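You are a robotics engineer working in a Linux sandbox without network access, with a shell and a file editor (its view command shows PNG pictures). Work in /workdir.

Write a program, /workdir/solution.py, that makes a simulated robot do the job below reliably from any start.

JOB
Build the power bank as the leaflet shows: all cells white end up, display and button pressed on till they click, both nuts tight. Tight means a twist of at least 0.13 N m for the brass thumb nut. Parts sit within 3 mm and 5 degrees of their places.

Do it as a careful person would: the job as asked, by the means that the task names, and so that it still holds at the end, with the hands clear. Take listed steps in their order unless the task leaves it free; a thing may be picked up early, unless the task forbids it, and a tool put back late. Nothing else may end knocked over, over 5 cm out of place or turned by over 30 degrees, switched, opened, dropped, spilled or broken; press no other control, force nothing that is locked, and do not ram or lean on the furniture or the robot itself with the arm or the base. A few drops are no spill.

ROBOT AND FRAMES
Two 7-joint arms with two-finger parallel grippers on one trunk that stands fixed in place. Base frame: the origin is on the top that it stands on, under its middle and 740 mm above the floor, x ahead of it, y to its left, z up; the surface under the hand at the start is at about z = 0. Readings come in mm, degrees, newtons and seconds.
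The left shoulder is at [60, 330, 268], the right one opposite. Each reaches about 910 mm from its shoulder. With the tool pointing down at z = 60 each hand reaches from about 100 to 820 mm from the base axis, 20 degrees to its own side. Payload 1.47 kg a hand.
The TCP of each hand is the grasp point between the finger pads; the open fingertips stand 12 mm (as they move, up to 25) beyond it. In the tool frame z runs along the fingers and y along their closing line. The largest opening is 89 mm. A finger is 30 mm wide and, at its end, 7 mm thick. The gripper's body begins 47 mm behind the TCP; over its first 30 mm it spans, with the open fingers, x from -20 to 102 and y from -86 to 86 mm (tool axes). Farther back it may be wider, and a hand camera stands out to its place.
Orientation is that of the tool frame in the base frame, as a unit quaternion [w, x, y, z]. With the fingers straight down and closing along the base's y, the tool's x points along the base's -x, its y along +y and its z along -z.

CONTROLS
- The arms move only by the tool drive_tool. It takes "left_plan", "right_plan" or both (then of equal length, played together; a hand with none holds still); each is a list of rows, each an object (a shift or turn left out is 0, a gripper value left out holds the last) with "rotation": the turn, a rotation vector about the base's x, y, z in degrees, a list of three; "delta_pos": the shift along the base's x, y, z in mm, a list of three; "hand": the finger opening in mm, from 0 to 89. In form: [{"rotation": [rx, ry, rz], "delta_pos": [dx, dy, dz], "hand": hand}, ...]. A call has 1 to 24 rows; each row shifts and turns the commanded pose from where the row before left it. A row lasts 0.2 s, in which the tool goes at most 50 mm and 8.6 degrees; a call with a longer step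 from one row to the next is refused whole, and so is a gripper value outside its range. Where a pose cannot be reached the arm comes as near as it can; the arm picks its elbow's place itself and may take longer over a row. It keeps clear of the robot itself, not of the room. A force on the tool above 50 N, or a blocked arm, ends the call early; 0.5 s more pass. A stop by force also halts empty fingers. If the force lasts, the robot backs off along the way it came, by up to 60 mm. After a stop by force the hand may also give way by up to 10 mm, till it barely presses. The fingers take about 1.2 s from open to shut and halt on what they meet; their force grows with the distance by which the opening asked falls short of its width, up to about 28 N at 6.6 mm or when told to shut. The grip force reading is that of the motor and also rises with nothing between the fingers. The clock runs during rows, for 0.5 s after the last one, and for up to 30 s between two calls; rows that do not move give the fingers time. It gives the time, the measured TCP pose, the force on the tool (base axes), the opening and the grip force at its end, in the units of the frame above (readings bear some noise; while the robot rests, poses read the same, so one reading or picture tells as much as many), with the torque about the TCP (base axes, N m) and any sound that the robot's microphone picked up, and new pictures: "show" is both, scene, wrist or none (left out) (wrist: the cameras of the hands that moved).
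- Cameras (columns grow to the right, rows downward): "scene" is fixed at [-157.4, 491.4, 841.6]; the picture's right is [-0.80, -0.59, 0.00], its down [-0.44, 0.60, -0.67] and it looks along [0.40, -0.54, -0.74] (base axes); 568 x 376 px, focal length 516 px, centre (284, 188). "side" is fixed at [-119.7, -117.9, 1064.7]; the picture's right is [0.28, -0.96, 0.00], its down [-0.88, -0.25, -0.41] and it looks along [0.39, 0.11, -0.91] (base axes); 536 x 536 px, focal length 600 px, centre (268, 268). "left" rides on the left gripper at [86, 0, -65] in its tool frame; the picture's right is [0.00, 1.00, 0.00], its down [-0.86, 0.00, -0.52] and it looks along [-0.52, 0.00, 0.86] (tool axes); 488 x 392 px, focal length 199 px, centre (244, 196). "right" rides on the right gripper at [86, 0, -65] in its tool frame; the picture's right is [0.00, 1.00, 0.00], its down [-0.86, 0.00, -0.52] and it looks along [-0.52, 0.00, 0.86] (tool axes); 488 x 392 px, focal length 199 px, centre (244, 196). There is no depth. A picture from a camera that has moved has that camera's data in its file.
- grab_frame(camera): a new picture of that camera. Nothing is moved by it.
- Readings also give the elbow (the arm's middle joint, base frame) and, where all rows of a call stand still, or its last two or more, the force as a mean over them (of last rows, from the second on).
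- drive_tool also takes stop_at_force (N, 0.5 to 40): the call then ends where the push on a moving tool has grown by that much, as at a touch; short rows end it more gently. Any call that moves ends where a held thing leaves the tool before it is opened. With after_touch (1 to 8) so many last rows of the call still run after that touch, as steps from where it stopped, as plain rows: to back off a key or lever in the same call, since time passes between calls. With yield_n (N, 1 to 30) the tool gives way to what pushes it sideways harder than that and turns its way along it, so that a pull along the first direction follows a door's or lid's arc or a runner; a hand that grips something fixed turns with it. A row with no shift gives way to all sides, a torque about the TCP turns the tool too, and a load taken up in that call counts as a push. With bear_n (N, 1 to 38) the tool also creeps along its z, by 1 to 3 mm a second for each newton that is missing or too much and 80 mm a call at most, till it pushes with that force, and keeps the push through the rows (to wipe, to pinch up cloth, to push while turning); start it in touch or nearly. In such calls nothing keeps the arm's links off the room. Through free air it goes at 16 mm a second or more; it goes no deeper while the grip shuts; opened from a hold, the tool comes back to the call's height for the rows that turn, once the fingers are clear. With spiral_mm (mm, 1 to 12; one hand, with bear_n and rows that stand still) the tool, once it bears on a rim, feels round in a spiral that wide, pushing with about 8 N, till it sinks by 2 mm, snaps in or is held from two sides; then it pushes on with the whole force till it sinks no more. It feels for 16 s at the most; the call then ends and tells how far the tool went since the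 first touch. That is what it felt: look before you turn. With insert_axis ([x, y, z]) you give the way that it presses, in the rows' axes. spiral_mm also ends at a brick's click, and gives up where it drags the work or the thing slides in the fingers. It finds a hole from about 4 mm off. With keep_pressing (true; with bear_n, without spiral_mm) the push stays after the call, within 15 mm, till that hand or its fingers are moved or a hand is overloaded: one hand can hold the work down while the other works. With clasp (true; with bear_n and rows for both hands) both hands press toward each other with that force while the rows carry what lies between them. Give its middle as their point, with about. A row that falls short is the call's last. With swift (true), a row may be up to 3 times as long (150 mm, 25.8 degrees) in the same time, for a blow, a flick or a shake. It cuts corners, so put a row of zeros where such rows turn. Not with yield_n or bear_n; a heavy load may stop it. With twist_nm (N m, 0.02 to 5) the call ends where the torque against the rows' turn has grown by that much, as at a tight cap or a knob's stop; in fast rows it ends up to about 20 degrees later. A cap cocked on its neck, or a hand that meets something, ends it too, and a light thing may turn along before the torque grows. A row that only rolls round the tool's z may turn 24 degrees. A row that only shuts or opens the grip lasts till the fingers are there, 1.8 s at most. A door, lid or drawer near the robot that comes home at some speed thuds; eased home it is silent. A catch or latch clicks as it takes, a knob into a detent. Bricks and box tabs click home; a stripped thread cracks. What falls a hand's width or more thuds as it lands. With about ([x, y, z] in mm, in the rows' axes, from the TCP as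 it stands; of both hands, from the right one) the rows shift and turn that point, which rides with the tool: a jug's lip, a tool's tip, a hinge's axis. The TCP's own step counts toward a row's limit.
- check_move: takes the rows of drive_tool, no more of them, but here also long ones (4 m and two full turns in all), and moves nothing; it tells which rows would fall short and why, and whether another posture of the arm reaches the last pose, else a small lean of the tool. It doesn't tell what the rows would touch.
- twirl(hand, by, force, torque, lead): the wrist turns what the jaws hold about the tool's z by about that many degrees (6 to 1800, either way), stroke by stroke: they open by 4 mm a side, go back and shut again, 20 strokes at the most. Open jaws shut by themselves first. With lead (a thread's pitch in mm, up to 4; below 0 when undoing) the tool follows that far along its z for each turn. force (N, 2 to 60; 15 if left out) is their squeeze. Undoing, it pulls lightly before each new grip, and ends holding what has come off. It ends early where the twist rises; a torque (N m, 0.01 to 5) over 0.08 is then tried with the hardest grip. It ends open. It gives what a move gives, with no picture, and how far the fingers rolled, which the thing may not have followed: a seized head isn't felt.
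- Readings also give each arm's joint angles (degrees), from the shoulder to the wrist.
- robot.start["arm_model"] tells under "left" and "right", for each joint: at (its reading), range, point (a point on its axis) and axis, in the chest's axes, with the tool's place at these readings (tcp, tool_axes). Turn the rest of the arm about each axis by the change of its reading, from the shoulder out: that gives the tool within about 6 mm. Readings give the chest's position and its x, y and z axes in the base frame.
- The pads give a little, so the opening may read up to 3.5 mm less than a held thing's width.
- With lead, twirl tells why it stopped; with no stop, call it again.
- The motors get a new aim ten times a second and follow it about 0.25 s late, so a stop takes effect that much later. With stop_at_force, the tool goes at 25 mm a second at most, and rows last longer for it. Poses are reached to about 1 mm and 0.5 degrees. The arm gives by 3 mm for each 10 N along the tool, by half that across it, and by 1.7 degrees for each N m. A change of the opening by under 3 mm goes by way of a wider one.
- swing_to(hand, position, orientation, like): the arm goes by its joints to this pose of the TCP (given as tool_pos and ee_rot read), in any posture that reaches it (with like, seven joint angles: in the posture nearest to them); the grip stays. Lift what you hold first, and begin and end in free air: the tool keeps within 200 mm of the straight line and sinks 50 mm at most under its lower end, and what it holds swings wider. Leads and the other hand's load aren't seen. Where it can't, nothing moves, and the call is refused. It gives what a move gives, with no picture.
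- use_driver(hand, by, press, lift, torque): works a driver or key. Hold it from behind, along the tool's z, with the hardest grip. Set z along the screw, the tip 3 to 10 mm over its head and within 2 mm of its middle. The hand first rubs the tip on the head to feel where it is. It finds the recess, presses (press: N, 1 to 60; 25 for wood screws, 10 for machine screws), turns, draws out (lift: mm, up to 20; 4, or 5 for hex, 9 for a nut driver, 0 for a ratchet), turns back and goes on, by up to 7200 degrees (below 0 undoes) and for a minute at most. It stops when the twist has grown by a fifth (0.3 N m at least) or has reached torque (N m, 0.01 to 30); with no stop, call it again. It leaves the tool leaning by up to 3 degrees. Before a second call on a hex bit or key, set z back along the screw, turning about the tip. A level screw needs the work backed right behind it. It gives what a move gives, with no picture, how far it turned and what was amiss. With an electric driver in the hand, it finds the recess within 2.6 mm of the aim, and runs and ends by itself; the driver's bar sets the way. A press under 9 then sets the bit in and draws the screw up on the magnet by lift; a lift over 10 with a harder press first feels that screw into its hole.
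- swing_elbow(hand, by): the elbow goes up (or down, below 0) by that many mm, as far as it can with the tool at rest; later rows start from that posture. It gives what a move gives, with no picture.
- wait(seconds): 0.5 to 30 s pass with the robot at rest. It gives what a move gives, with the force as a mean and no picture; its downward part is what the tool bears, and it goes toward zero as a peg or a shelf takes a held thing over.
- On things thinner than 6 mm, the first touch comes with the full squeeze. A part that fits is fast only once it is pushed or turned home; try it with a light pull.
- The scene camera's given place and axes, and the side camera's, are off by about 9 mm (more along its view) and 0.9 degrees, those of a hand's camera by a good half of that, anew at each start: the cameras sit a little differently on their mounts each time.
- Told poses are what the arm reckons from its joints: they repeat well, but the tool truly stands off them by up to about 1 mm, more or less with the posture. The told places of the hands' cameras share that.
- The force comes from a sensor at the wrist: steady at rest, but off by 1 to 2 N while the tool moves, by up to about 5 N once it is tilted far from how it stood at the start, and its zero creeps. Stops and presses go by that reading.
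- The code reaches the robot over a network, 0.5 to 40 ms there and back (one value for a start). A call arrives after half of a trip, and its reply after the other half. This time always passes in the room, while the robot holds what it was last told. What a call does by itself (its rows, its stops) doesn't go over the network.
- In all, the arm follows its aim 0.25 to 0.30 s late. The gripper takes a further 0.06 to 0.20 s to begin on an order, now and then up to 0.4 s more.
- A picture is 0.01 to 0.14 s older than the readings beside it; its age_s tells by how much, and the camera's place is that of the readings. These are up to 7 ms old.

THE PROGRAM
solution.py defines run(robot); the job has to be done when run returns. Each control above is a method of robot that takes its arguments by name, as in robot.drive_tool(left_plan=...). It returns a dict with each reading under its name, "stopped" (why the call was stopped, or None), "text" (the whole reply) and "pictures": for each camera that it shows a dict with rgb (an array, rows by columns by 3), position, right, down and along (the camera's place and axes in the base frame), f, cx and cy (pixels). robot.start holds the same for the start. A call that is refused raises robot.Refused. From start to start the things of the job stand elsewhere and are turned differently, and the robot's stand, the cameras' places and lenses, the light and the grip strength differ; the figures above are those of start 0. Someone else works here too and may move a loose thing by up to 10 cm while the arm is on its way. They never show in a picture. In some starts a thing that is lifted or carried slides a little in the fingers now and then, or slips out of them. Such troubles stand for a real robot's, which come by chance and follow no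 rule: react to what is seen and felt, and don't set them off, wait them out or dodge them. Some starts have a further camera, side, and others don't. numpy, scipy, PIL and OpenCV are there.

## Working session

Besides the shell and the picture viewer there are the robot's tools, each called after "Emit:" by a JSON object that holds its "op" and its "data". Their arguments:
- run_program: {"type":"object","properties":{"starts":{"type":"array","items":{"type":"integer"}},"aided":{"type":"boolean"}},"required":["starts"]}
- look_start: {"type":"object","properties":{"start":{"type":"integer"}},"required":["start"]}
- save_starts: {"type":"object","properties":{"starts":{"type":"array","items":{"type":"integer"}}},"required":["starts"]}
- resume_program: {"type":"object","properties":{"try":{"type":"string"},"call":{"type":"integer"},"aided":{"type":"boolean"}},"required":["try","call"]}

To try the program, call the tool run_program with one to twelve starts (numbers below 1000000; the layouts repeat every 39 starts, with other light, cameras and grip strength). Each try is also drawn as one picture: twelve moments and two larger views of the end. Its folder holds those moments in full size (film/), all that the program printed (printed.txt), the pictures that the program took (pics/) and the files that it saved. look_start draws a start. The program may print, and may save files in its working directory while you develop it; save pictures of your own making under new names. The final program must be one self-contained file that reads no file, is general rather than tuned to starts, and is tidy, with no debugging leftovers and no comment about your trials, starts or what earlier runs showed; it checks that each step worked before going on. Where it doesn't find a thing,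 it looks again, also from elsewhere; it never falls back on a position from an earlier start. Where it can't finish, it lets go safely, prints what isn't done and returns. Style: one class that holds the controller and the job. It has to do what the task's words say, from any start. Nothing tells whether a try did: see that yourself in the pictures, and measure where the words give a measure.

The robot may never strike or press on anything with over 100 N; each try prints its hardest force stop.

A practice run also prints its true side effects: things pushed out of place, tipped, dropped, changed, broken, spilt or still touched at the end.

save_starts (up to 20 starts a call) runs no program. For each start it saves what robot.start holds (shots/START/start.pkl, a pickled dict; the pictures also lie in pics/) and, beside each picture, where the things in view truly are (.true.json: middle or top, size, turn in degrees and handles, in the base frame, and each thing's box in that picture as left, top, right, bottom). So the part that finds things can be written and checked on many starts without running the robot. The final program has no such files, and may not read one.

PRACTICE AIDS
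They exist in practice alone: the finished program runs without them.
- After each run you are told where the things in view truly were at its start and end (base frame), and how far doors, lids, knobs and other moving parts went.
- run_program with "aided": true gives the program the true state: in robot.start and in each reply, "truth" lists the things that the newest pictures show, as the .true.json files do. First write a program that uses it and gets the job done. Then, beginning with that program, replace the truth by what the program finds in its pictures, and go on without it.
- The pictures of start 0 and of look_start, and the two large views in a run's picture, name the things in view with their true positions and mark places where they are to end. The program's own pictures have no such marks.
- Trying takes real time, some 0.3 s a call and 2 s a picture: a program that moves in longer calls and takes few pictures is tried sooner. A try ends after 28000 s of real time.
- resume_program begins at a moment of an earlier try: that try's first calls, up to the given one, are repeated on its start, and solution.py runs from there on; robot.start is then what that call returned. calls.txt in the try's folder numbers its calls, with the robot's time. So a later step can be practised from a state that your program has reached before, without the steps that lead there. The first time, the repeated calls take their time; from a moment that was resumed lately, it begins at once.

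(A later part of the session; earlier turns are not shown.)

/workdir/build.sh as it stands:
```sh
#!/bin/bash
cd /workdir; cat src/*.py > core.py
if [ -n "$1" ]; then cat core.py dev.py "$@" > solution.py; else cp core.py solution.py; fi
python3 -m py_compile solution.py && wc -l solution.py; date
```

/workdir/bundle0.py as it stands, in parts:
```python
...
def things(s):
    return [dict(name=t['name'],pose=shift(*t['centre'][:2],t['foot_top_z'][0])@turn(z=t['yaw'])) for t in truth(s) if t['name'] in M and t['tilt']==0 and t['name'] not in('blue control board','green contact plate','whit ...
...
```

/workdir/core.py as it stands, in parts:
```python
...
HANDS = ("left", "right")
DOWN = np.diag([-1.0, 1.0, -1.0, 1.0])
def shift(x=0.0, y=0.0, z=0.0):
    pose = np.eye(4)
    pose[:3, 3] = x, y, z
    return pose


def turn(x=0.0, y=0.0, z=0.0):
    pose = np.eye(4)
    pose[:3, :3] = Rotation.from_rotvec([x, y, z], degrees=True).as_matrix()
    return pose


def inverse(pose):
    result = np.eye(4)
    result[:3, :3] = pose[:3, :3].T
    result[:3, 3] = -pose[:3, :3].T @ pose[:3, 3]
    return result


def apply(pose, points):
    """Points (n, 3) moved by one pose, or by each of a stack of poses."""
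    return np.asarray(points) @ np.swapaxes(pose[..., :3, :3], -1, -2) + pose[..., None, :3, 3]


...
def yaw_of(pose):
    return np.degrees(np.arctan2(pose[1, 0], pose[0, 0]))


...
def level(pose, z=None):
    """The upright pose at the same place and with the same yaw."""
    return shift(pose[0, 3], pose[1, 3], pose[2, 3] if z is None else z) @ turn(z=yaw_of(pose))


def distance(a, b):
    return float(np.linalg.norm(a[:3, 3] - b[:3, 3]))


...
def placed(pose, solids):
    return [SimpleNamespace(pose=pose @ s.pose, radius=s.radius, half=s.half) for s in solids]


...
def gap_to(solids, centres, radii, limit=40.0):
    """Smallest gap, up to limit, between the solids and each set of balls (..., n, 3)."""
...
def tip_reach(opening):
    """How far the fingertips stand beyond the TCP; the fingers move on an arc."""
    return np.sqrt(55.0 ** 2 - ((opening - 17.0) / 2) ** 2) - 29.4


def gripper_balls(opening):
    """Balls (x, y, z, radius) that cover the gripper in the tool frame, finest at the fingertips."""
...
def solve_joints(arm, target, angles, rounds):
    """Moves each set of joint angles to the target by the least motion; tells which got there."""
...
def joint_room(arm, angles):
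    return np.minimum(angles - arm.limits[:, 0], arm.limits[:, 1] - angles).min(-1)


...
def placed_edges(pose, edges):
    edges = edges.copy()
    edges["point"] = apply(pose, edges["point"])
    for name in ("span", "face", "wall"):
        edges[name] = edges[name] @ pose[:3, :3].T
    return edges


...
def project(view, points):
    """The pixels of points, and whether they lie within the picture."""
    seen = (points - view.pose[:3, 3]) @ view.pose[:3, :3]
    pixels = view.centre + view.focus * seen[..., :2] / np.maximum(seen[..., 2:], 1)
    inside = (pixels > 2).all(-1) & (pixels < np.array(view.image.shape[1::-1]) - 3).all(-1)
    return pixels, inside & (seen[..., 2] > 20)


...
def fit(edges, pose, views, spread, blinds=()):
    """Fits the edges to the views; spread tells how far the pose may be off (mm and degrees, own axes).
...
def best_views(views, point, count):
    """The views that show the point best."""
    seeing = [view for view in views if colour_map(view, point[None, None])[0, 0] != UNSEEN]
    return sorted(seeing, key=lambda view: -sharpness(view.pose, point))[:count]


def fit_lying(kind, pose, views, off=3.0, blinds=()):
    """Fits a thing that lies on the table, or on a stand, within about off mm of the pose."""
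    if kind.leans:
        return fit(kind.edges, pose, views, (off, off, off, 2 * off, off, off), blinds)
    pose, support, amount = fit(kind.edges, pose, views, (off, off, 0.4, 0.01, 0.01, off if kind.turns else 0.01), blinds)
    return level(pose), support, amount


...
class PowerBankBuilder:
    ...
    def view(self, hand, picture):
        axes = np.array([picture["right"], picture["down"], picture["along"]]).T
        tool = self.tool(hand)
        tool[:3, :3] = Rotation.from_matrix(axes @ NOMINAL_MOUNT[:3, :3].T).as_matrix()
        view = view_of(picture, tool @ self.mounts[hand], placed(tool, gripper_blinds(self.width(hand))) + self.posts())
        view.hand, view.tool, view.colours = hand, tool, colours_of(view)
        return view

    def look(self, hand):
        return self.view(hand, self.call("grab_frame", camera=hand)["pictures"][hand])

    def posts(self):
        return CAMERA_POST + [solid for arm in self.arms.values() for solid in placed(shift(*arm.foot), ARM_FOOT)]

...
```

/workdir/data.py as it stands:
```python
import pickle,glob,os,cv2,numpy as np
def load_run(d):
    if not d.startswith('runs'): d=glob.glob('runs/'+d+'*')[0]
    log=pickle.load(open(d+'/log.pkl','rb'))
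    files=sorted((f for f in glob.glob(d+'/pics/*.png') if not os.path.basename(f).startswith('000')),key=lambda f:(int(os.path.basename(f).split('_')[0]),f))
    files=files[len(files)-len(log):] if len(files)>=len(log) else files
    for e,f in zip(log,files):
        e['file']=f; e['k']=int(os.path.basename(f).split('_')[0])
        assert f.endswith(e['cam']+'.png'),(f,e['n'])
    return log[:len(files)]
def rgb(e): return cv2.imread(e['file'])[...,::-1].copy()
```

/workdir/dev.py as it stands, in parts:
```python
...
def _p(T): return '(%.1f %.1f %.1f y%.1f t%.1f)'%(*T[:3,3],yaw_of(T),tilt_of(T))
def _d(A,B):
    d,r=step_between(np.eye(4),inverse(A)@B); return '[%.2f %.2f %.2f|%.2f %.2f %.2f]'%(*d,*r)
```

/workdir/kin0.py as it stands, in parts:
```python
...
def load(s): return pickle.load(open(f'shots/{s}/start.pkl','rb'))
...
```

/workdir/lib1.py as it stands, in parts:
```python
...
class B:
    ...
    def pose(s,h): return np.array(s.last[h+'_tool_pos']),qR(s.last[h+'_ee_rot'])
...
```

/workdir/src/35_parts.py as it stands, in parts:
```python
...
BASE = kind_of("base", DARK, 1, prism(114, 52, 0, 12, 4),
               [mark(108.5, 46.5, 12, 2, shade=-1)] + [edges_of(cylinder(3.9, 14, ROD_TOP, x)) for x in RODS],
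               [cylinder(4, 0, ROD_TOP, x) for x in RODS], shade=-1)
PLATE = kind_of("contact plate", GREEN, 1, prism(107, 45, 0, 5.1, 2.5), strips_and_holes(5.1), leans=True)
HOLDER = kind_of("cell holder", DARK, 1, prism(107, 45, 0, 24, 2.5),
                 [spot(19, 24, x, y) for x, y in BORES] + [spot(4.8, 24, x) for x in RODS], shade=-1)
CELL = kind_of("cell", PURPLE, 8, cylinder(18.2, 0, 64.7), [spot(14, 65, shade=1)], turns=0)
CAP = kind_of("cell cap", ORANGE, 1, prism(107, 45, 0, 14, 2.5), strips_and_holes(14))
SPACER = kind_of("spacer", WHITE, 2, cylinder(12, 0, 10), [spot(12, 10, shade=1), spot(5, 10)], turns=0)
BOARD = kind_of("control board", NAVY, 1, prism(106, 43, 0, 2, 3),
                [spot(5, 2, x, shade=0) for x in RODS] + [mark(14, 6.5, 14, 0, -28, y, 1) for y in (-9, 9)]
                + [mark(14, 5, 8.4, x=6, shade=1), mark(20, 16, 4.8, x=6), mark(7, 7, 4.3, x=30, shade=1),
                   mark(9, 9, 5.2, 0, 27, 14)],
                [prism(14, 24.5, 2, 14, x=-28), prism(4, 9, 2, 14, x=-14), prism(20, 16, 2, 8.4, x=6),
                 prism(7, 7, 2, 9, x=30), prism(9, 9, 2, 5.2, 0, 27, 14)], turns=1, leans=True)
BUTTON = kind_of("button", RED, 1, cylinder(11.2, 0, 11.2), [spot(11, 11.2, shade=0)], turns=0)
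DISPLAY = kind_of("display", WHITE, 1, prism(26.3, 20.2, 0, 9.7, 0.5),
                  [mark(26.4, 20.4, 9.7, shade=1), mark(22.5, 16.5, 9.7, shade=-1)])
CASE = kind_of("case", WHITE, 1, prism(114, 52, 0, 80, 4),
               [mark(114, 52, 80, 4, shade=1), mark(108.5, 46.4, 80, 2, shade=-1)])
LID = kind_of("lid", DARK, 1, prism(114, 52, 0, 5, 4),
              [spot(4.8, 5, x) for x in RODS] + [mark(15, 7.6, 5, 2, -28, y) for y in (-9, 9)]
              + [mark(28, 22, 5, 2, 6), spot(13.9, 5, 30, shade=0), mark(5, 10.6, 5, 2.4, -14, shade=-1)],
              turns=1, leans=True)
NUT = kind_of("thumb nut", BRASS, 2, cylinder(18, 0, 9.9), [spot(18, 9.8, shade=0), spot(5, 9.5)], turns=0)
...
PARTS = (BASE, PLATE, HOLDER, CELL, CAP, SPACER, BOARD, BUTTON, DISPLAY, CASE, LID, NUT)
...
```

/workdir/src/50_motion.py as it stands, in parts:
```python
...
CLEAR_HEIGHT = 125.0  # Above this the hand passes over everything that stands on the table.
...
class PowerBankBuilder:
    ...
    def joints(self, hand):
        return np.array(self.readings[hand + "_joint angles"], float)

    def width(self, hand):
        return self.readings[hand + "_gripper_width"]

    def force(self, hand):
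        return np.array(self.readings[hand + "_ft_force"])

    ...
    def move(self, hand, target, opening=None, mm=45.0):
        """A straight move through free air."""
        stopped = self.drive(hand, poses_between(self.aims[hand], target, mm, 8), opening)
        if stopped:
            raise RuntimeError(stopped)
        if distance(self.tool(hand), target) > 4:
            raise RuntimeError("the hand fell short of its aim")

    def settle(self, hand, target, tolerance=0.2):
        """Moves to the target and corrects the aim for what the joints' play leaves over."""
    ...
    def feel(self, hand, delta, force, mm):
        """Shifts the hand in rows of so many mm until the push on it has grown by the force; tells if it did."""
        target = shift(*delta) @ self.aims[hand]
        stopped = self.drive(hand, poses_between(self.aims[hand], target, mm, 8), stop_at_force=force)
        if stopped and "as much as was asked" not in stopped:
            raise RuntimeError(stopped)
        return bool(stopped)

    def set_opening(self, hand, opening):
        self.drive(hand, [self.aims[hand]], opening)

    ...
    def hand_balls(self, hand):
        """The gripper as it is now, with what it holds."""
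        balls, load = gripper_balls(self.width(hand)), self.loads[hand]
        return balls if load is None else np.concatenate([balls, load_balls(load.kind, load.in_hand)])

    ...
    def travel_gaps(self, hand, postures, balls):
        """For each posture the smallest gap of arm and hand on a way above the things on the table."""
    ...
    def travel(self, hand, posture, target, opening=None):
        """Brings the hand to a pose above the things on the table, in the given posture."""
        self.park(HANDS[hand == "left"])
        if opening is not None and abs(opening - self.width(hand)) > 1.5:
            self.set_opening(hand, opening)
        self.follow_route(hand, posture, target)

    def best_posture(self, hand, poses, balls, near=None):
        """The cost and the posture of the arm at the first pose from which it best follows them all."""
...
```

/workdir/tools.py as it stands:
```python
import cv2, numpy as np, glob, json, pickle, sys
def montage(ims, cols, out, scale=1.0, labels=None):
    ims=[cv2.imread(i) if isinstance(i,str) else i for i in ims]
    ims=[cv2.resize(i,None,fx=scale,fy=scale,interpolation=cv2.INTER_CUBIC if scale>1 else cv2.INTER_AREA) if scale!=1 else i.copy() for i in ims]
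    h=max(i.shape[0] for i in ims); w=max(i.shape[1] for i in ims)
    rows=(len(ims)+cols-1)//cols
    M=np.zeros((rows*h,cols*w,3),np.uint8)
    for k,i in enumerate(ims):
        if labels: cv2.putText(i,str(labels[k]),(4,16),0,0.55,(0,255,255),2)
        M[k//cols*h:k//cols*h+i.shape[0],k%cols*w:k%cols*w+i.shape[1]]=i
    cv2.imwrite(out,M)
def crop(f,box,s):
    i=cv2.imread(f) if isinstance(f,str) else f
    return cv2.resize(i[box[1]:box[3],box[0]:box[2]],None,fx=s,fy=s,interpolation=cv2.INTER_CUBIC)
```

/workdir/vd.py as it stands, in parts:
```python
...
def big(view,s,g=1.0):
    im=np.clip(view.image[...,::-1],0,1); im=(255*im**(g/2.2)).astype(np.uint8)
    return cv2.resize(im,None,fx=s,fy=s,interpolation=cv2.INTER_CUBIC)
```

View /workdir/start0/pics/000_scene.png

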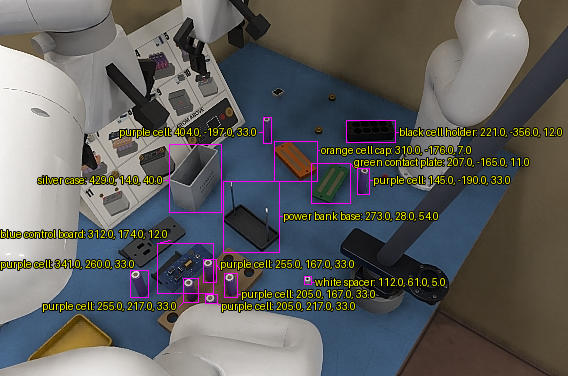

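View /workdir/start0/pics/000_side.png

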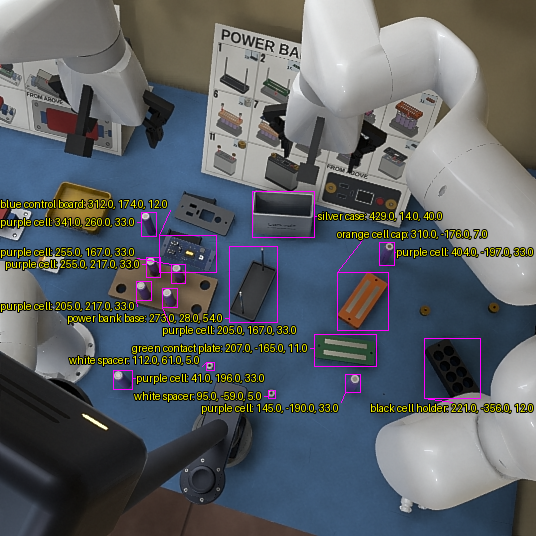

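```bash
cd /workdir && ls v | head -80; cat shots/1/pics/000_scene.true.json | head -c 3000
```

```text
a.png
b.png
c.png
pose_base.pkl
pose_board.pkl
pose_button.pkl
pose_cap.pkl
pose_case.pkl
pose_cell.pkl
pose_display.pkl
pose_holder.pkl
pose_lid.pkl
pose_nut.pkl
pose_plate.pkl
pose_rack.pkl
pose_spacer.pkl
pose_stand.pkl
{"time_s": 0.0, "things": [{"name": "power bank base", "centre": [174.0, 30.0, 54.0], "size": [114.0, 52.0, 108.0], "yaw": -13.0, "tilt": 0, "foot_top_z": [0.0, 108.0], "box": [309, 141, 369, 193]}, {"name": "green contact plate", "centre": [179.0, -114.0, 7.0], "size": [107.0, 45.0, 5.0], "yaw": -110.0, "tilt": 11, "foot_top_z": [0.0, 14.0], "box": [309, 114, 336, 152]}, {"name": "black cell holder", "centre": [78.0, -120.0, 12.0], "size": [107.0, 45.0, 24.0], "yaw": 104.0, "tilt": 0, "foot_top_z": [0.0, 24.0], "box": [348, 105, 388, 147]}, {"name": "purple cell", "centre": [255.0, 268.0, 33.0], "size": [18.0, 18.0, 65.0], "yaw": -90.0, "tilt": 0, "foot_top_z": [0.0, 65.0], "box": [314, 262, 327, 287]}, {"name": "purple cell", "centre": [255.0, 217.0, 33.0], "size": [18.0, 18.0, 65.0], "yaw": -43.0, "tilt": 0, "foot_top_z": [0.0, 65.0], "box": [310, 237, 322, 262]}, {"name": "purple cell", "centre": [255.0, 168.0, 33.0], "size": [18.0, 18.0, 65.0], "yaw": 4.0, "tilt": 0, "foot_top_z": [0.0, 65.0], "box": [305, 215, 317, 239]}, {"name": "purple cell", "centre": [255.0, 117.0, 33.0], "size": [18.0, 18.0, 65.0], "yaw": 51.0, "tilt": 0, "foot_top_z": [0.0, 65.0], "box": [301, 194, 312, 218]}, {"name": "purple cell", "centre": [234.0, 313.0, 33.0], "size": [18.0, 18.0, 65.0], "yaw": -74.0, "tilt": 0, "foot_top_z": [0.0, 65.0], "box": [331, 284, 346, 314]}, {"name": "purple cell", "centre": [205.0, 217.0, 33.0], "size": [18.0, 18.0, 65.0], "yaw": 145.0,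 "tilt": 0, "foot_top_z": [0.0, 65.0], "box": [337, 234, 351, 259]}, {"name": "purple cell", "centre": [205.0, 168.0, 33.0], "size": [18.0, 18.0, 65.0], "yaw": -168.0, "tilt": 0, "foot_top_z": [0.0, 65.0], "box": [332, 212, 345, 237]}, {"name": "purple cell", "centre": [205.0, 117.0, 33.0], "size": [18.0, 18.0, 65.0], "yaw": -121.0, "tilt": 0, "foot_top_z": [0.0, 65.0], "box": [327, 191, 339, 216]}, {"name": "orange cell cap", "centre": [292.0, -183.0, 7.0], "size": [107.0, 45.0, 14.0], "yaw": -71.0, "tilt": 0, "foot_top_z": [0.0, 14.0], "box": [251, 99, 288, 136]}, {"name": "white spacer", "centre": [159.0, -215.0, 5.0], "size": [12.0, 12.0, 10.0], "yaw": 158.0, "tilt": 0, "foot_top_z": [0.0, 10.0]}, {"name": "white spacer", "centre": [261.0, -38.0, 5.0], "size": [12.0, 12.0, 10.0], "yaw": 45.0, "tilt": 0, "foot_top_z": [0.0, 10.0], "box": [288, 157, 294, 164]}, {"name": "blue control board", "centre": [321.0, 249.0, 13.0], "size": [106.0, 43.0, 14.0], "yaw": -83.0, "tilt": 6, "foot_top_z": [0.0, 25.0], "box": [262, 251, 300, 311]}, {"name": "silver case", "centre": [393.0, 38.0, 40.0], "size": [114.0, 52.0, 80.0], "yaw": 54.0, "tilt": 0, "foot_top_z": [0.0, 80.0], "box": [200, 145, 256, 219]}]}
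```

```bash
cd /workdir && ls runs/003_start0/pics runs/004_start0/pics | grep png | tr '\n' ' '; ls pics | head
```

```text
000_left.png 000_right.png 000_scene.png 000_side.png 003_right.png 006_right.png 008_right.png 010_right.png 012_right.png 015_right.png 017_right.png 019_right.png 000_left.png 000_right.png 000_scene.png 000_side.png 005_right.png 007_right.png 009_right.png 011_right.png 014_right.png 016_right.png 018_right.png 022_right.png 024_right.png 028_right.png 030_right.png 034_right.png 036_right.png 038_right.png 042_right.png 047_left.png 049_left.png 052_left.png 054_left.png 058_left.png 060_left.png 066_right.png 073_right.png 080_right.png 087_right.png 094_right.png 101_right.png 108_right.png 115_right.png 122_right.png 
```

```bash
cd /workdir && python3 -c "
from tools import *
fs=sorted(glob.glob('runs/003_start0/pics/*_right.png'))[1:]
montage(fs,4,'v/a.png',0.7,labels=[f[-13:] for f in fs])"
```

```text
(no output)
```

View /workdir/v/a.png

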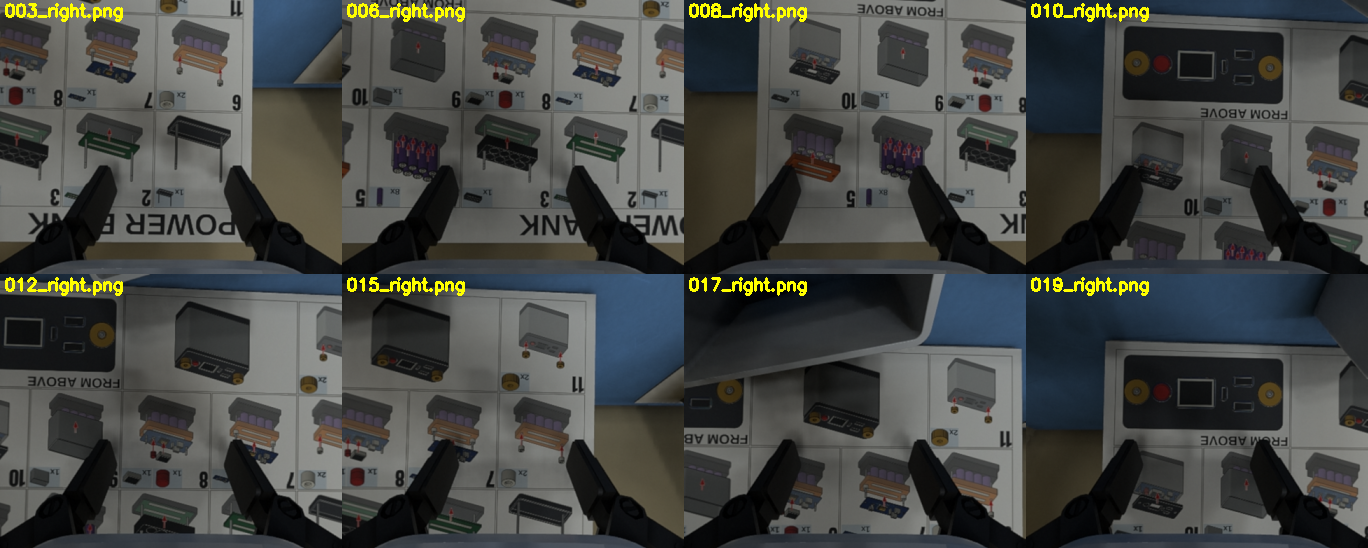

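```bash
cd /workdir && python3 -c "
from tools import *
def g(f,b,s):
    i=crop('runs/003_start0/pics/%s_right.png'%f,b,s)[::-1,::-1]; return np.clip(i*2.0,0,255).astype(np.uint8)
montage([g('006',(60,0,400,270),2.4),g('012',(0,10,340,280),2.4)],2,'v/a.png')"
```

```text
(no output)
```

View /workdir/v/a.png

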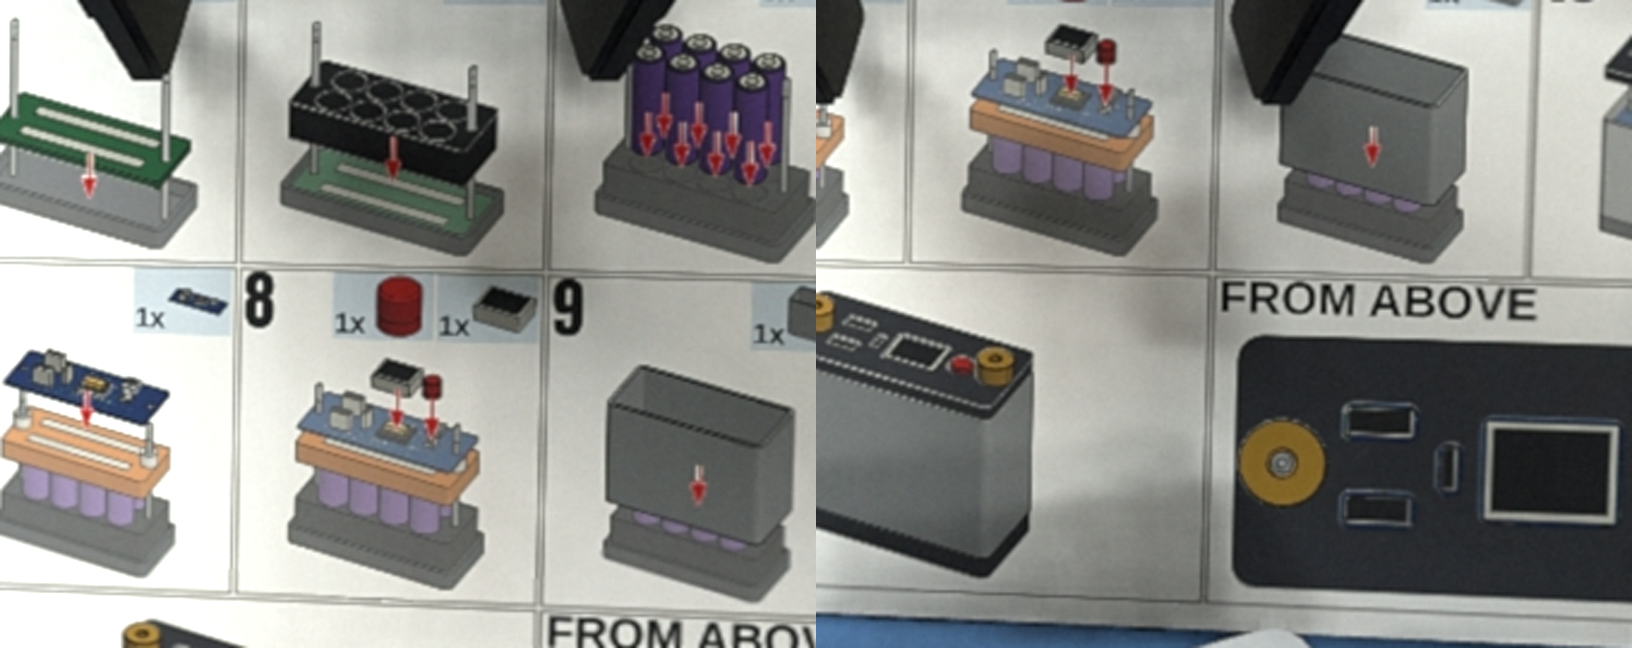

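```bash
cd /workdir && python3 -c "
import json,numpy as np
for s in range(39):
    T=json.load(open(f'shots/{s}/pics/000_scene.true.json'))['things']
    b=[t for t in T if 'base' in t['name']][0]
    P=np.array([t['centre'] for t in T])
    dl=np.hypot(P[:,0]-60,P[:,1]-330); dr=np.hypot(P[:,0]-60,P[:,1]+330)
    c=b['centre']
    print(s,'base',c[:2],b['yaw'],'dl %.0f dr %.0f'%(np.hypot(c[0]-60,c[1]-330),np.hypot(c[0]-60,c[1]+330)),'| max dr %.0f min dr %.0f min dl %.0f'%(dr.max(),dr.min(),dl.min()), 'tilts',[t['tilt'] for t in T if t['tilt']])
"
```

```text
0 base [273.0, 28.0] 173.0 dl 370 dr 417 | max dr 653 min dr 163 min dl 135 tilts [12]
1 base [174.0, 30.0] -13.0 dl 321 dr 378 | max dr 666 min dr 152 min dl 175 tilts [11, 6]
2 base [301.0, -395.0] 19.0 dl 764 dr 250 | max dr 477 min dr 164 min dl 423 tilts []
3 base [245.0, -16.0] 1.0 dl 392 dr 364 | max dr 729 min dr 183 min dl 184 tilts []
4 base [213.0, -40.0] -2.0 dl 400 dr 328 | max dr 691 min dr 137 min dl 123 tilts []
5 base [174.0, -24.0] 170.0 dl 372 dr 327 | max dr 694 min dr 217 min dl 184 tilts [13, 12]
6 base [102.0, -168.0] 80.0 dl 500 dr 167 | max dr 488 min dr 157 min dl 397 tilts [17]
7 base [178.0, -112.0] -74.0 dl 457 dr 248 | max dr 480 min dr 163 min dl 331 tilts [15]
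8 base [333.0, 23.0] 11.0 dl 411 dr 446 | max dr 600 min dr 151 min dl 193 tilts [19]
9 base [329.0, -81.0] -93.0 dl 491 dr 367 | max dr 615 min dr 159 min dl 95 tilts [13, 6]
10 base [307.0, -73.0] 115.0 dl 473 dr 356 | max dr 687 min dr 205 min dl 179 tilts [10]
11 base [181.0, 13.0] -171.0 dl 339 dr 364 | max dr 629 min dr 258 min dl 244 tilts []
12 base [134.0, 103.0] -112.0 dl 239 dr 439 | max dr 683 min dr 234 min dl 164 tilts [4]
13 base [228.0, -87.0] -169.0 dl 450 dr 295 | max dr 638 min dr 165 min dl 193 tilts [12, 16]
14 base [174.0, -208.0] 93.0 dl 550 dr 167 | max dr 661 min dr 167 min dl 143 tilts [5]
15 base [278.0, -39.0] -4.0 dl 429 dr 364 | max dr 638 min dr 178 min dl 160 tilts [5]
16 base [137.0, -167.0] 100.0 dl 503 dr 180 | max dr 638 min dr 180 min dl 210 tilts [7]
17 base [220.0, -10.0] -160.0 dl 376 dr 358 | max dr 674 min dr 183 min dl 155 tilts [7]
18 base [284.0, -481.0] -147.0 dl 841 dr 270 | max dr 506 min dr 110 min dl 568 tilts []
19 base [173.0, -352.0] 102.0 dl 691 dr 115 | max dr 432 min dr 115 min dl 297 tilts [5]
20 base [217.0, -37.0] 165.0 dl 399 dr 332 | max dr 709 min dr 97 min dl 122 tilts [20]
21 base [259.0, -363.0] -35.0 dl 721 dr 202 | max dr 429 min dr 125 min dl 418 tilts []
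22 base [300.0, -46.0] -109.0 dl 446 dr 372 | max dr 612 min dr 154 min dl 205 tilts [7]
23 base [333.0, -63.0] -102.0 dl 479 dr 382 | max dr 599 min dr 292 min dl 163 tilts [13]
24 base [133.0, -106.0] -7.0 dl 442 dr 236 | max dr 578 min dr 167 min dl 146 tilts []
25 base [72.0, -92.0] 178.0 dl 422 dr 238 | max dr 510 min dr 183 min dl 223 tilts []
26 base [249.0, -91.0] 176.0 dl 461 dr 305 | max dr 653 min dr 179 min dl 179 tilts []
27 base [223.0, -99.0] 116.0 dl 459 dr 283 | max dr 618 min dr 123 min dl 210 tilts []
28 base [353.0, -5.0] 158.0 dl 445 dr 438 | max dr 663 min dr 210 min dl 142 tilts [4, 4]
29 base [84.0, -125.0] -83.0 dl 456 dr 206 | max dr 605 min dr 206 min dl 268 tilts [5]
30 base [189.0, -48.0] -147.0 dl 399 dr 310 | max dr 625 min dr 205 min dl 109 tilts [9, 7]
31 base [378.0, -299.0] -28.0 dl 705 dr 320 | max dr 468 min dr 115 min dl 307 tilts [6, 5]
32 base [202.0, -10.0] -87.0 dl 368 dr 350 | max dr 763 min dr 156 min dl 184 tilts []
33 base [281.0, -21.0] 63.0 dl 415 dr 380 | max dr 625 min dr 153 min dl 126 tilts []
34 base [343.0, -40.0] -93.0 dl 466 dr 405 | max dr 717 min dr 163 min dl 171 tilts []
35 base [249.0, -32.0] -96.0 dl 408 dr 353 | max dr 599 min dr 88 min dl 168 tilts [4]
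36 base [408.0, -63.0] 1.0 dl 525 dr 439 | max dr 712 min dr 92 min dl 144 tilts []
37 base [234.0, -237.0] -112.0 dl 593 dr 197 | max dr 563 min dr 197 min dl 221 tilts [6]
38 base [300.0, -69.0] -102.0 dl 466 dr 355 | max dr 636 min dr 185 min dl 133 tilts [8, 6]
```

```bash
cd /workdir && cat > t1.py <<'E'
from vd import *
import dev_load as D
ims=[]
for run,st in (('007_start1','state_0067'),('007_start5','state_0062'),('007_start18','state_0095')):
    b=D.load(globals(),f'runs/{run}/{st}.pkl')
    for t in b.things:
        if t.kind.leans:
            print(run,t.kind.name,t.pose[:3,3],'yaw %.0f'%yaw_of(t.pose),'z row',np.degrees(np.arcsin(t.pose[2,:2])))
            v=best_views(b.overview,t.pose[:3,3],3)
            for w in v[:2]:
                px=project(w,t.pose[:3,3])[0]; x,y=px.astype(int); 
                im=cv2.copyMakeBorder(big(w,1,0.8),80,80,80,80,0)[y+15:y+145,x+15:x+145]
                ims.append(cv2.resize(im,None,fx=2,fy=2,interpolation=cv2.INTER_CUBIC))
montage(ims,6,'v/a.png')
E
cat > dev_load.py <<'E'
def load(g,path,first=None):
    if '_restore' not in g: exec(open('/workdir/dev.py').read(),g)
    return g['_restore'](None,path,first)
E
python3 t1.py
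```

```text
007_start1 contact plate [ 179.58 -114.28    4.51] yaw 71 z row [ -0.11 -10.61]
007_start1 lid [418.34 188.27  12.07] yaw -94 z row [-2.5   8.92]
007_start1 control board [319.78 249.36   6.78] yaw -83 z row [ 6.2  -1.05]
007_start5 lid [429.47 196.68  11.26] yaw -95 z row [-0.37  0.84]
007_start5 control board [307.67 187.12   4.11] yaw -92 z row [ 0.04 11.72]
007_start5 contact plate [ 172.43 -143.67   -6.56] yaw 61 z row [ 0.25 -9.18]
007_start18 contact plate [ 219.62 -636.67    0.23] yaw 97 z row [-0.53 -0.51]
007_start18 lid [ 439.37 -317.06    8.49] yaw -107 z row [-0.13 11.38]
007_start18 control board [ 457.74 -483.06   -0.03] yaw 59 z row [0.23 0.35]
```

View /workdir/v/a.png

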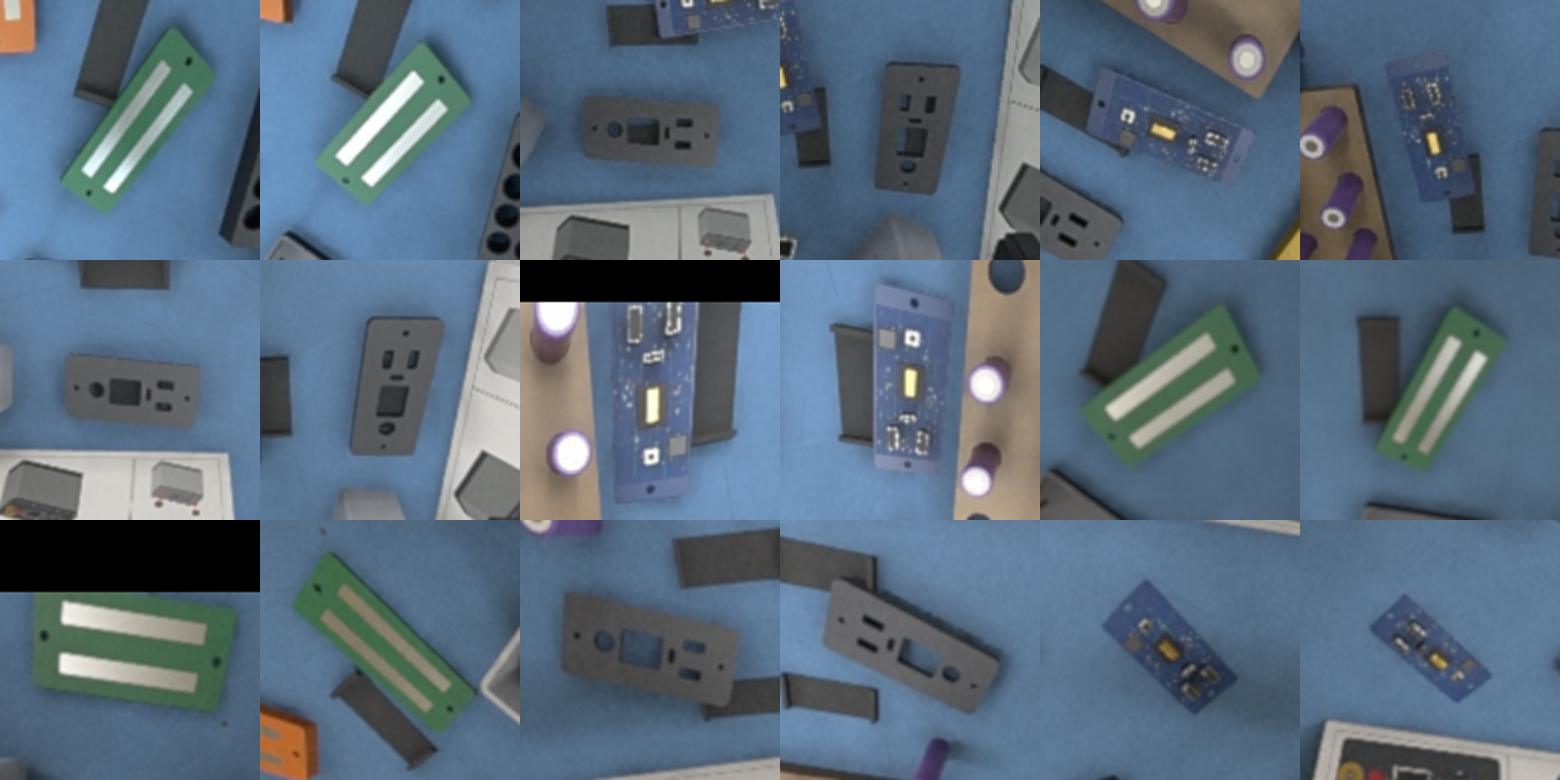

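```bash
cd /workdir && cat > src/70_handling.py <<'E'
    # ------------------------------------------------------------------ choosing how to hold a part

    def solids(self, things):
        return [solid for thing in things for solid in placed(thing.pose, thing.kind.solids)]

    def obstacles(self, but=None):
        return self.solids(thing for thing in self.things + self.built if thing is not but) + self.room + self.posts()

    def column_gap(self, tool, opening, obstacles, rises=(0, 12, 30, 55, 85, 120)):
        """The gripper's gap to the obstacles on its way straight down to a pose."""
        balls = gripper_balls(opening)
        centres = apply(tool, balls[:, :3]) + np.array(rises)[:, None, None] * (0, 0, 1)
        return gap_to(obstacles, centres, balls[:, 3]).min()

    def best_approach(self, hand, options, balls, near):
        """Of options (cost, tool pose, ...) for coming down, the cheapest that the arm can follow."""
        best = np.inf, None, None
        for option in sorted(options, key=lambda option: option[0]):
            if option[0] + 0.8 < best[0]:
                cost, posture = self.best_posture(hand, [above(option[1]), option[1]], balls, near)
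                best = min(best, (option[0] + cost, option, posture), key=lambda entry: entry[0])
        return best

    def pick_options(self, thing, grip):
        kind, obstacles, options = thing.kind, self.obstacles(thing), []
        for way in ways_round(kind):
            tool = grasp_pose(thing.pose @ way, grip)
            if not any(distance(tool, pose) < 5 and tool[:3, 0] @ pose[:3, 0] > 0.95 for pose in thing.failed):
                for play, cost in ((9, 0), (5, 1.5)):
                    gap = self.column_gap(tool, kind.hold + play, obstacles)
                    if gap > 0.8:
                        options.append((cost + 0.06 * max(0, 12 - gap) ** 2, tool, way, kind.hold + play))
        return options

    def place_options(self, kind, in_hand, goals, but=None):
        obstacles, options = self.obstacles(but), []
        for goal in [goal @ way for goal in goals for way in ways_round(kind)]:
            for drop in sorted({0, kind.drop}):
                tool = shift(z=drop) @ goal @ inverse(in_hand)
                gap = self.column_gap(tool, kind.hold + 5, obstacles)
                if gap > 0.3:
                    options.append((0.05 * max(0, 8 - gap) ** 2, tool, goal, drop))
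        return options

    def plan(self, thing, goals, hands=HANDS):
        """The best hand and grip with which to take the thing to one of the goals, or None."""
        best, kind = SimpleNamespace(cost=np.inf), thing.kind
        for extra, grip in grips_on(kind):
            if extra + 2 > best.cost:
                break
            picks = self.pick_options(thing, grip)
            places = self.place_options(kind, inverse(grip), goals, thing) if picks else []
            for hand in hands if places else []:
                balls = gripper_balls(kind.hold + 9)
                cost, pick, posture = self.best_approach(hand, picks, balls, self.joints(hand))
                if extra + cost < best.cost:
                    cost += extra + self.best_approach(hand, places, balls, posture)[0]
                    if cost < best.cost:
                        best = SimpleNamespace(cost=cost, hand=hand, grip=grip, posture=posture, tool=pick[1],
                                               way=pick[2], opening=pick[3])
        return best if best.cost < np.inf else None

    # ------------------------------------------------------------------ picking up

    def refit(self, thing, views, off):
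        """Corrects a loose thing's pose from new views; tells whether it is there."""
        blinds = self.solids(other for other in self.things + self.built if other is not thing and other.kind.height > 20)
        pose, support, amount = fit_lying(thing.kind, thing.pose, views, off, blinds)
        trace("refit", thing, pose, support, amount)
        if support > 0.35:
            thing.pose = pose
        return support > 0.35

    def pick(self, thing, plan):
        hand, kind = plan.hand, thing.kind
        self.travel(hand, plan.posture, above(plan.tool), plan.opening)
        views = [self.look(hand)]
        if not self.refit(thing, views, 3):
            raise RuntimeError("the %s is not where it was" % kind.name)
        tool = grasp_pose(thing.pose @ plan.way, plan.grip)
        clear = max(kind.height - kind.tips + 12, 25)
        self.move(hand, above(tool))
        self.move(hand, tool @ shift(z=-clear), mm=25)
        views.append(self.look(hand))
        if not self.refit(thing, views, 1.5):
            raise RuntimeError("the %s is not where it was" % kind.name)
        tool = grasp_pose(thing.pose @ plan.way, plan.grip)
        self.settle(hand, tool @ shift(z=-clear), 0.5)
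        self.feel(hand, tool[:3, 2] * clear, 4, 3)
        short = (tool[:3, 3] - self.tool(hand)[:3, 3]) @ tool[:3, 2]
        trace("pick short", short, self.force(hand))
        if short > 2.5:
            thing.failed.append(tool)
            raise RuntimeError("something is in the way of the fingers")
        self.set_opening(hand, 0)
        trace("width", self.width(hand), self.force(hand))
        if not -4.5 < self.width(hand) - kind.hold < 2:
            raise RuntimeError("the grip on the %s failed" % kind.name)
        in_hand = inverse(self.tool(hand)) @ thing.pose @ plan.way
        in_hand = shift(y=-in_hand[1, 3]) @ in_hand
        self.things.remove(thing)
        self.loads[hand] = SimpleNamespace(kind=kind, in_hand=in_hand)
        self.move(hand, shift(z=20) @ self.aims[hand], mm=10)
        self.move(hand, above(self.aims[hand], kind.tips), mm=30)

    # ------------------------------------------------------------------ fitting a part

    def refit_load(self, hand, view):
        load = self.loads[hand]
        kind = load.kind
        spread = (1.5, 0.3, 0.8, 0.5, 1.5, 0.5 if kind.turns else 0.01)
        pose, support, amount = fit(kind.edges, view.tool @ load.in_hand, [view], spread)
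        trace("load", load, inverse(view.tool) @ pose, support, amount)
        load.in_hand = inverse(view.tool) @ pose

    def move_assembly(self, pose):
        for part in self.built:
            part.pose = pose @ part.seat

    def sight(self, hand, views, target):
        """Fits the assembly to the views; gives the pose of the target parts' frame."""
        load = self.loads[hand]
        views = [SimpleNamespace(**{**vars(view), "blinds": view.blinds + (
            placed(view.tool @ load.in_hand, load.kind.solids) if load else [])}) for view in views]
        blinds = self.solids(self.built + [thing for thing in self.things if thing.kind.height > 20])
        edges = np.concatenate([placed_edges(part.seat, part.kind.edges) for part in self.built])
        pose, support, amount = fit(edges, self.built[0].pose, views, (2, 2, 0.4, 0.01, 0.01, 1.5), blinds)
        trace("assembly", self.built[0], pose, support, amount)
        self.move_assembly(level(pose))
        edges = np.concatenate([placed_edges(part.seat, part.kind.edges) for part in self.built if part.kind is target])
        pose, support, amount = fit(edges, self.built[0].pose, views, (0.5, 0.5, 0.3, 0.01, 0.01, 0.3), blinds)
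        trace("target", self.built[0], pose, support, amount)
        return level(pose)

    def look_from(self, hand, offsets):
        """A view from the first of these offsets, along the tool's level axes, that the arm can get to."""
        home, balls = self.aims[hand], self.hand_balls(hand)
        for offset in offsets:
            tool = shift(*(level(home)[:3, :3] @ offset)) @ home
            posture, reached = solve_joints(self.arms[hand], tool, self.joints(hand), 6)
            if reached[0] and joint_room(self.arms[hand], posture)[0] > 4 and self.travel_gaps(hand, posture, balls)[0] > 5:
                self.move(hand, tool)
                return [self.look(hand)]
        return []

    def install(self, hand, step):
        load = self.loads[hand]
        kind, base = load.kind, self.built[0].pose
        options = self.place_options(kind, load.in_hand, [base @ seat for seat in step.seats])
        _, option, posture = self.best_approach(hand, options, self.hand_balls(hand), self.joints(hand))
        if option is None:
            raise RuntimeError("no way to put the %s on" % kind.name)
        _, tool, goal, drop = option
        seat = inverse(base) @ goal
        _, posture = self.best_posture(hand, [above(tool, kind.tips), tool], self.hand_balls(hand), posture)
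        self.travel(hand, posture, above(tool, kind.tips))
        views = self.look_from(hand, [(-45, 45, 0), (-45, -45, 0), (-45, 0, 0), (0, 50, 0), (0, -50, 0)])
        frame = self.sight(hand, views, step.target) if views else base
        hover = shift(z=max(step.entry + 12 - seat[2, 3], 25))
        self.move(hand, above(frame @ seat @ inverse(load.in_hand), kind.tips))
        self.move(hand, hover @ frame @ seat @ inverse(load.in_hand), mm=20)
        views.append(self.look(hand))
        self.refit_load(hand, views[-1])
        frame = self.sight(hand, views, step.target)
        return seat, frame, drop
E
python3 - <<'E'
import re
p='/workdir/src/35_parts.py'; s=open(p).read()
s+='''
def held_by(kind, hold, tips, offsets=(0,), drop=0):
    """The width between the fingers, their tips' height on the part, and the places along it to hold it at.

    drop is how far above its seat the part is let go if the fingers cannot follow it all the way."""
    vars(kind).update(hold=hold, tips=tips, offsets=offsets, drop=drop)


ALONG = (0, 14, -14, 27, -27)
held_by(BASE, 52, 4, ALONG)
held_by(PLATE, 45, 0.4, ALONG, drop=10)
held_by(HOLDER, 45, 9, ALONG)
held_by(CELL, 18.2, 52, drop=14)
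held_by(CAP, 45, 2, ALONG)
held_by(SPACER, 12, 2)
held_by(BOARD, 24.5, 4, (-28,))
held_by(BUTTON, 11.2, 4)
held_by(DISPLAY, 20.2, 2.5, (0, 5, -5))
held_by(CASE, 52, 55, ALONG)
held_by(LID, 52, 0.6, ALONG)
held_by(NUT, 18, 4)


def ways_round(kind):
    """The turns about its own upright axis that leave a part looking the same."""
    return [turn(z=yaw) for yaw in np.arange(0, 360, 360 / (kind.turns or 24))]


def grips_on(kind):
    """Tool poses in the part's frame, each with a cost, the best first."""
    return [(abs(x - kind.offsets[0]) / 9, shift(x, 0, kind.tips + tip_reach(kind.hold - 2)) @ turn(z=yaw) @ DOWN)
            for x in kind.offsets for yaw in ((0, 180) if kind.turns == 1 else (0,))]


def grasp_pose(pose, grip):
    return pose @ grip


def above(tool, hanging=0.0):
    """The pose over the given one at which the fingers, and what hangs from them, pass over everything."""
    return shift(z=max(0, CLEAR_HEIGHT + 26 + hanging - tool[2, 3])) @ tool

'''
open(p,'w').write(s)
E
cat >> dev.py <<'E'
def trace(what,*a):
    out=[]
    if what in('refit','assembly','target'):
        t,pose,s,n=a; out=[t.kind.name.split()[-1],_p(pose),_d(t.pose,pose),'%.2f/%.0f'%(s,n)]
    elif what=='load':
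        l,pose,s,n=a; out=[_d(l.in_hand,pose),'now',_d(DOWN,pose),'%.2f/%.0f'%(s,n)]
    else: out=[np.round(x,2) if isinstance(x,(float,np.ndarray)) else x for x in a]
    print(' ',what,*out)
E
cat > t2.py <<'E'
from vd import *
import dev_load as D, time
b=D.load(globals(),'runs/007_start1/state_0067.pkl')
base=[t for t in b.things if t.kind is BASE][0]; b.things.remove(base); base.seat=np.eye(4); b.built=[base]
for t in b.things: t.failed=[]
for t in b.things:
    if t.kind in PARTS:
        t0=time.time(); p=b.plan(t,[base.pose@shift(z=40 if t.kind is not PLATE else 3)])
        print(t.kind.name,_p(t.pose),p and (p.hand,round(p.cost,1),p.posture,p.opening,_p(p.tool)),round(time.time()-t0,1))
E
./build.sh; export OMP_NUM_THREADS=1 OPENBLAS_NUM_THREADS=1; python3 t2.py
```

```text
1218 solution.py
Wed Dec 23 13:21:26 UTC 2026
contact plate (179.6 -114.3 4.5 y70.6 t10.6) ('left', np.float64(5.6), array([ 74.59,   0.04,   4.08, 132.16, -13.32,  43.02, -21.35]), 54, '(175.3 -112.7 28.5 y-109.4 t10.6)') 0.9
lid (418.3 188.3 12.1 y-93.8 t9.3) ('left', np.float64(3.3), array([ 21.33, -15.51,   2.81, 148.89,  -7.35,  39.29, 115.48]), 61, '(414.6 187.5 35.4 y86.2 t9.3)') 0.2
display (302.8 69.7 -0.1 y73.4 t0.0) ('right', np.float64(10.3), array([ 58.77,   5.81,   0.1 , 123.39,  -0.01,  50.8 , -14.49]), 25.2, '(304.2 74.4 28.0 y73.4 t0.0)') 0.4
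thumb nut (380.1 -341.8 0.2 y-0.4 t0.0) ('right', np.float64(2.0), array([ -2.13, -23.45,  -0.02, 153.3 ,  -0.  ,  50.16, -91.72]), 27, '(380.1 -341.8 29.8 y89.6 t0.0)') 1.2
control board (319.8 249.4 6.8 y-83.1 t6.3) ('right', np.float64(9.4), array([ 67.8 ,  50.96,   0.25,  53.03,  -2.28,  81.96, -28.44]), 33.5, '(316.6 280.2 33.1 y96.9 t6.3)') 0.2
cell (232.3 313.4 0.4 y-3.9 t0.0) ('right', np.float64(3.2), array([ 75.  ,  44.06,   0.01,  65.94,  -0.01,  70.01, -86.09]), 27.2, '(232.3 313.4 78.0 y161.1 t0.0)') 2.2
cell holder (77.6 -120.5 0.3 y103.9 t0.0) ('left', np.float64(2.7), array([ 87.86,   2.04,  -0.09, 128.03,   0.01,  49.93,  11.64]), 54, '(77.6 -120.5 33.3 y-76.1 t0.0)') 0.1
spacer (261.4 -38.3 -0.1 y0.5 t0.0) ('right', np.float64(1.7), array([ 55.4 , -16.15,  -0.04, 147.16,  -0.01,  48.99, -95.16]), 21, '(261.4 -38.3 27.4 y150.5 t0.0)') 0.9
button (311.4 -68.3 -0.0 y0.4 t0.0) ('right', np.float64(1.6), array([  46.23,  -14.43,   -0.09,  145.6 ,   -0.02,   48.84, -104.22]), 20.2, '(311.4 -68.3 29.4 y150.4 t0.0)') 1.2
cell (253.9 267.9 0.1 y0.7 t0.0) ('right', np.float64(2.8), array([ 71.97,  34.88,   0.08,  81.14,  -0.05,  63.99, -18.64]), 27.2, '(253.9 267.9 77.7 y90.7 t0.0)') 2.6
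cell (204.4 118.6 0.1 y2.0 t0.0) ('right', np.float64(2.1), array([ 72.19,   5.59,  -0.04, 123.67,   0.01,  50.74, -94.87]), 27.2, '(204.4 118.6 77.7 y167.0 t0.0)') 1.7
cell (204.2 168.7 0.2 y0.5 t0.0) ('right', np.float64(2.2), array([ 73.89,  13.97,  -0.02, 112.62,   0.01,  53.42, -91.67]), 27.2, '(204.2 168.7 77.7 y165.5 t0.0)') 2.4
case (393.7 38.8 -0.5 y53.8 t0.0) ('left', np.float64(2.5), array([ 41.11,   0.6 ,   0.04, 129.74,   0.01,  49.66,  94.9 ]), 61, '(393.7 38.8 77.6 y53.8 t0.0)') 0.1
spacer (158.9 -215.4 -0.1 y-0.4 t0.0) ('left', np.float64(2.2), array([ 79.71,  20.3 ,   0.03, 103.62,  -0.  ,  56.08,  94.37]), 21, '(158.9 -215.4 27.4 y14.6 t0.0)') 1.7
thumb nut (539.1 -236.9 0.0 y-1.9 t0.0) ('right', np.float64(2.3), array([ 10.99,   8.54,  -0.02, 119.89,   0.01,  51.57, -92.09]), 27, '(539.1 -236.9 29.6 y103.1 t0.0)') 0.7
cell cap (292.2 -182.8 -0.0 y108.8 t0.0) ('left', np.float64(3.3), array([ 65.63,  21.87,   0.03, 101.31,  -0.01,  56.82,  -5.54]), 54, '(292.2 -182.8 26.0 y-71.2 t0.0)') 0.1
cell (204.1 218.7 0.2 y-1.0 t0.0) ('right', np.float64(2.3), array([ 75.28,  22.64,   0.01, 100.17,   0.  ,  57.19, -88.68]), 27.2, '(204.1 218.7 77.8 y164.0 t0.0)') 1.6
cell (254.5 118.8 0.2 y0.3 t0.0) ('right', np.float64(1.9), array([ 66.63,   8.72,  -0.07, 119.66,   0.02,  51.62, -98.73]), 27.2, '(254.5 118.8 77.8 y165.3 t0.0)') 1.3
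cell (254.4 168.8 0.2 y2.5 t0.0) ('right', np.float64(2.1), array([ 68.76,  16.84,  -0.06, 108.61,   0.03,  54.56, -98.84]), 27.2, '(254.4 168.8 77.8 y167.5 t0.0)') 1.3
cell (254.4 218.6 0.1 y0.5 t0.0) ('right', np.float64(2.4), array([ 70.52,  25.4 ,  -0.03,  96.02,   0.02,  58.59, -95.05]), 27.2, '(254.4 218.6 77.7 y165.5 t0.0)') 1.1
```

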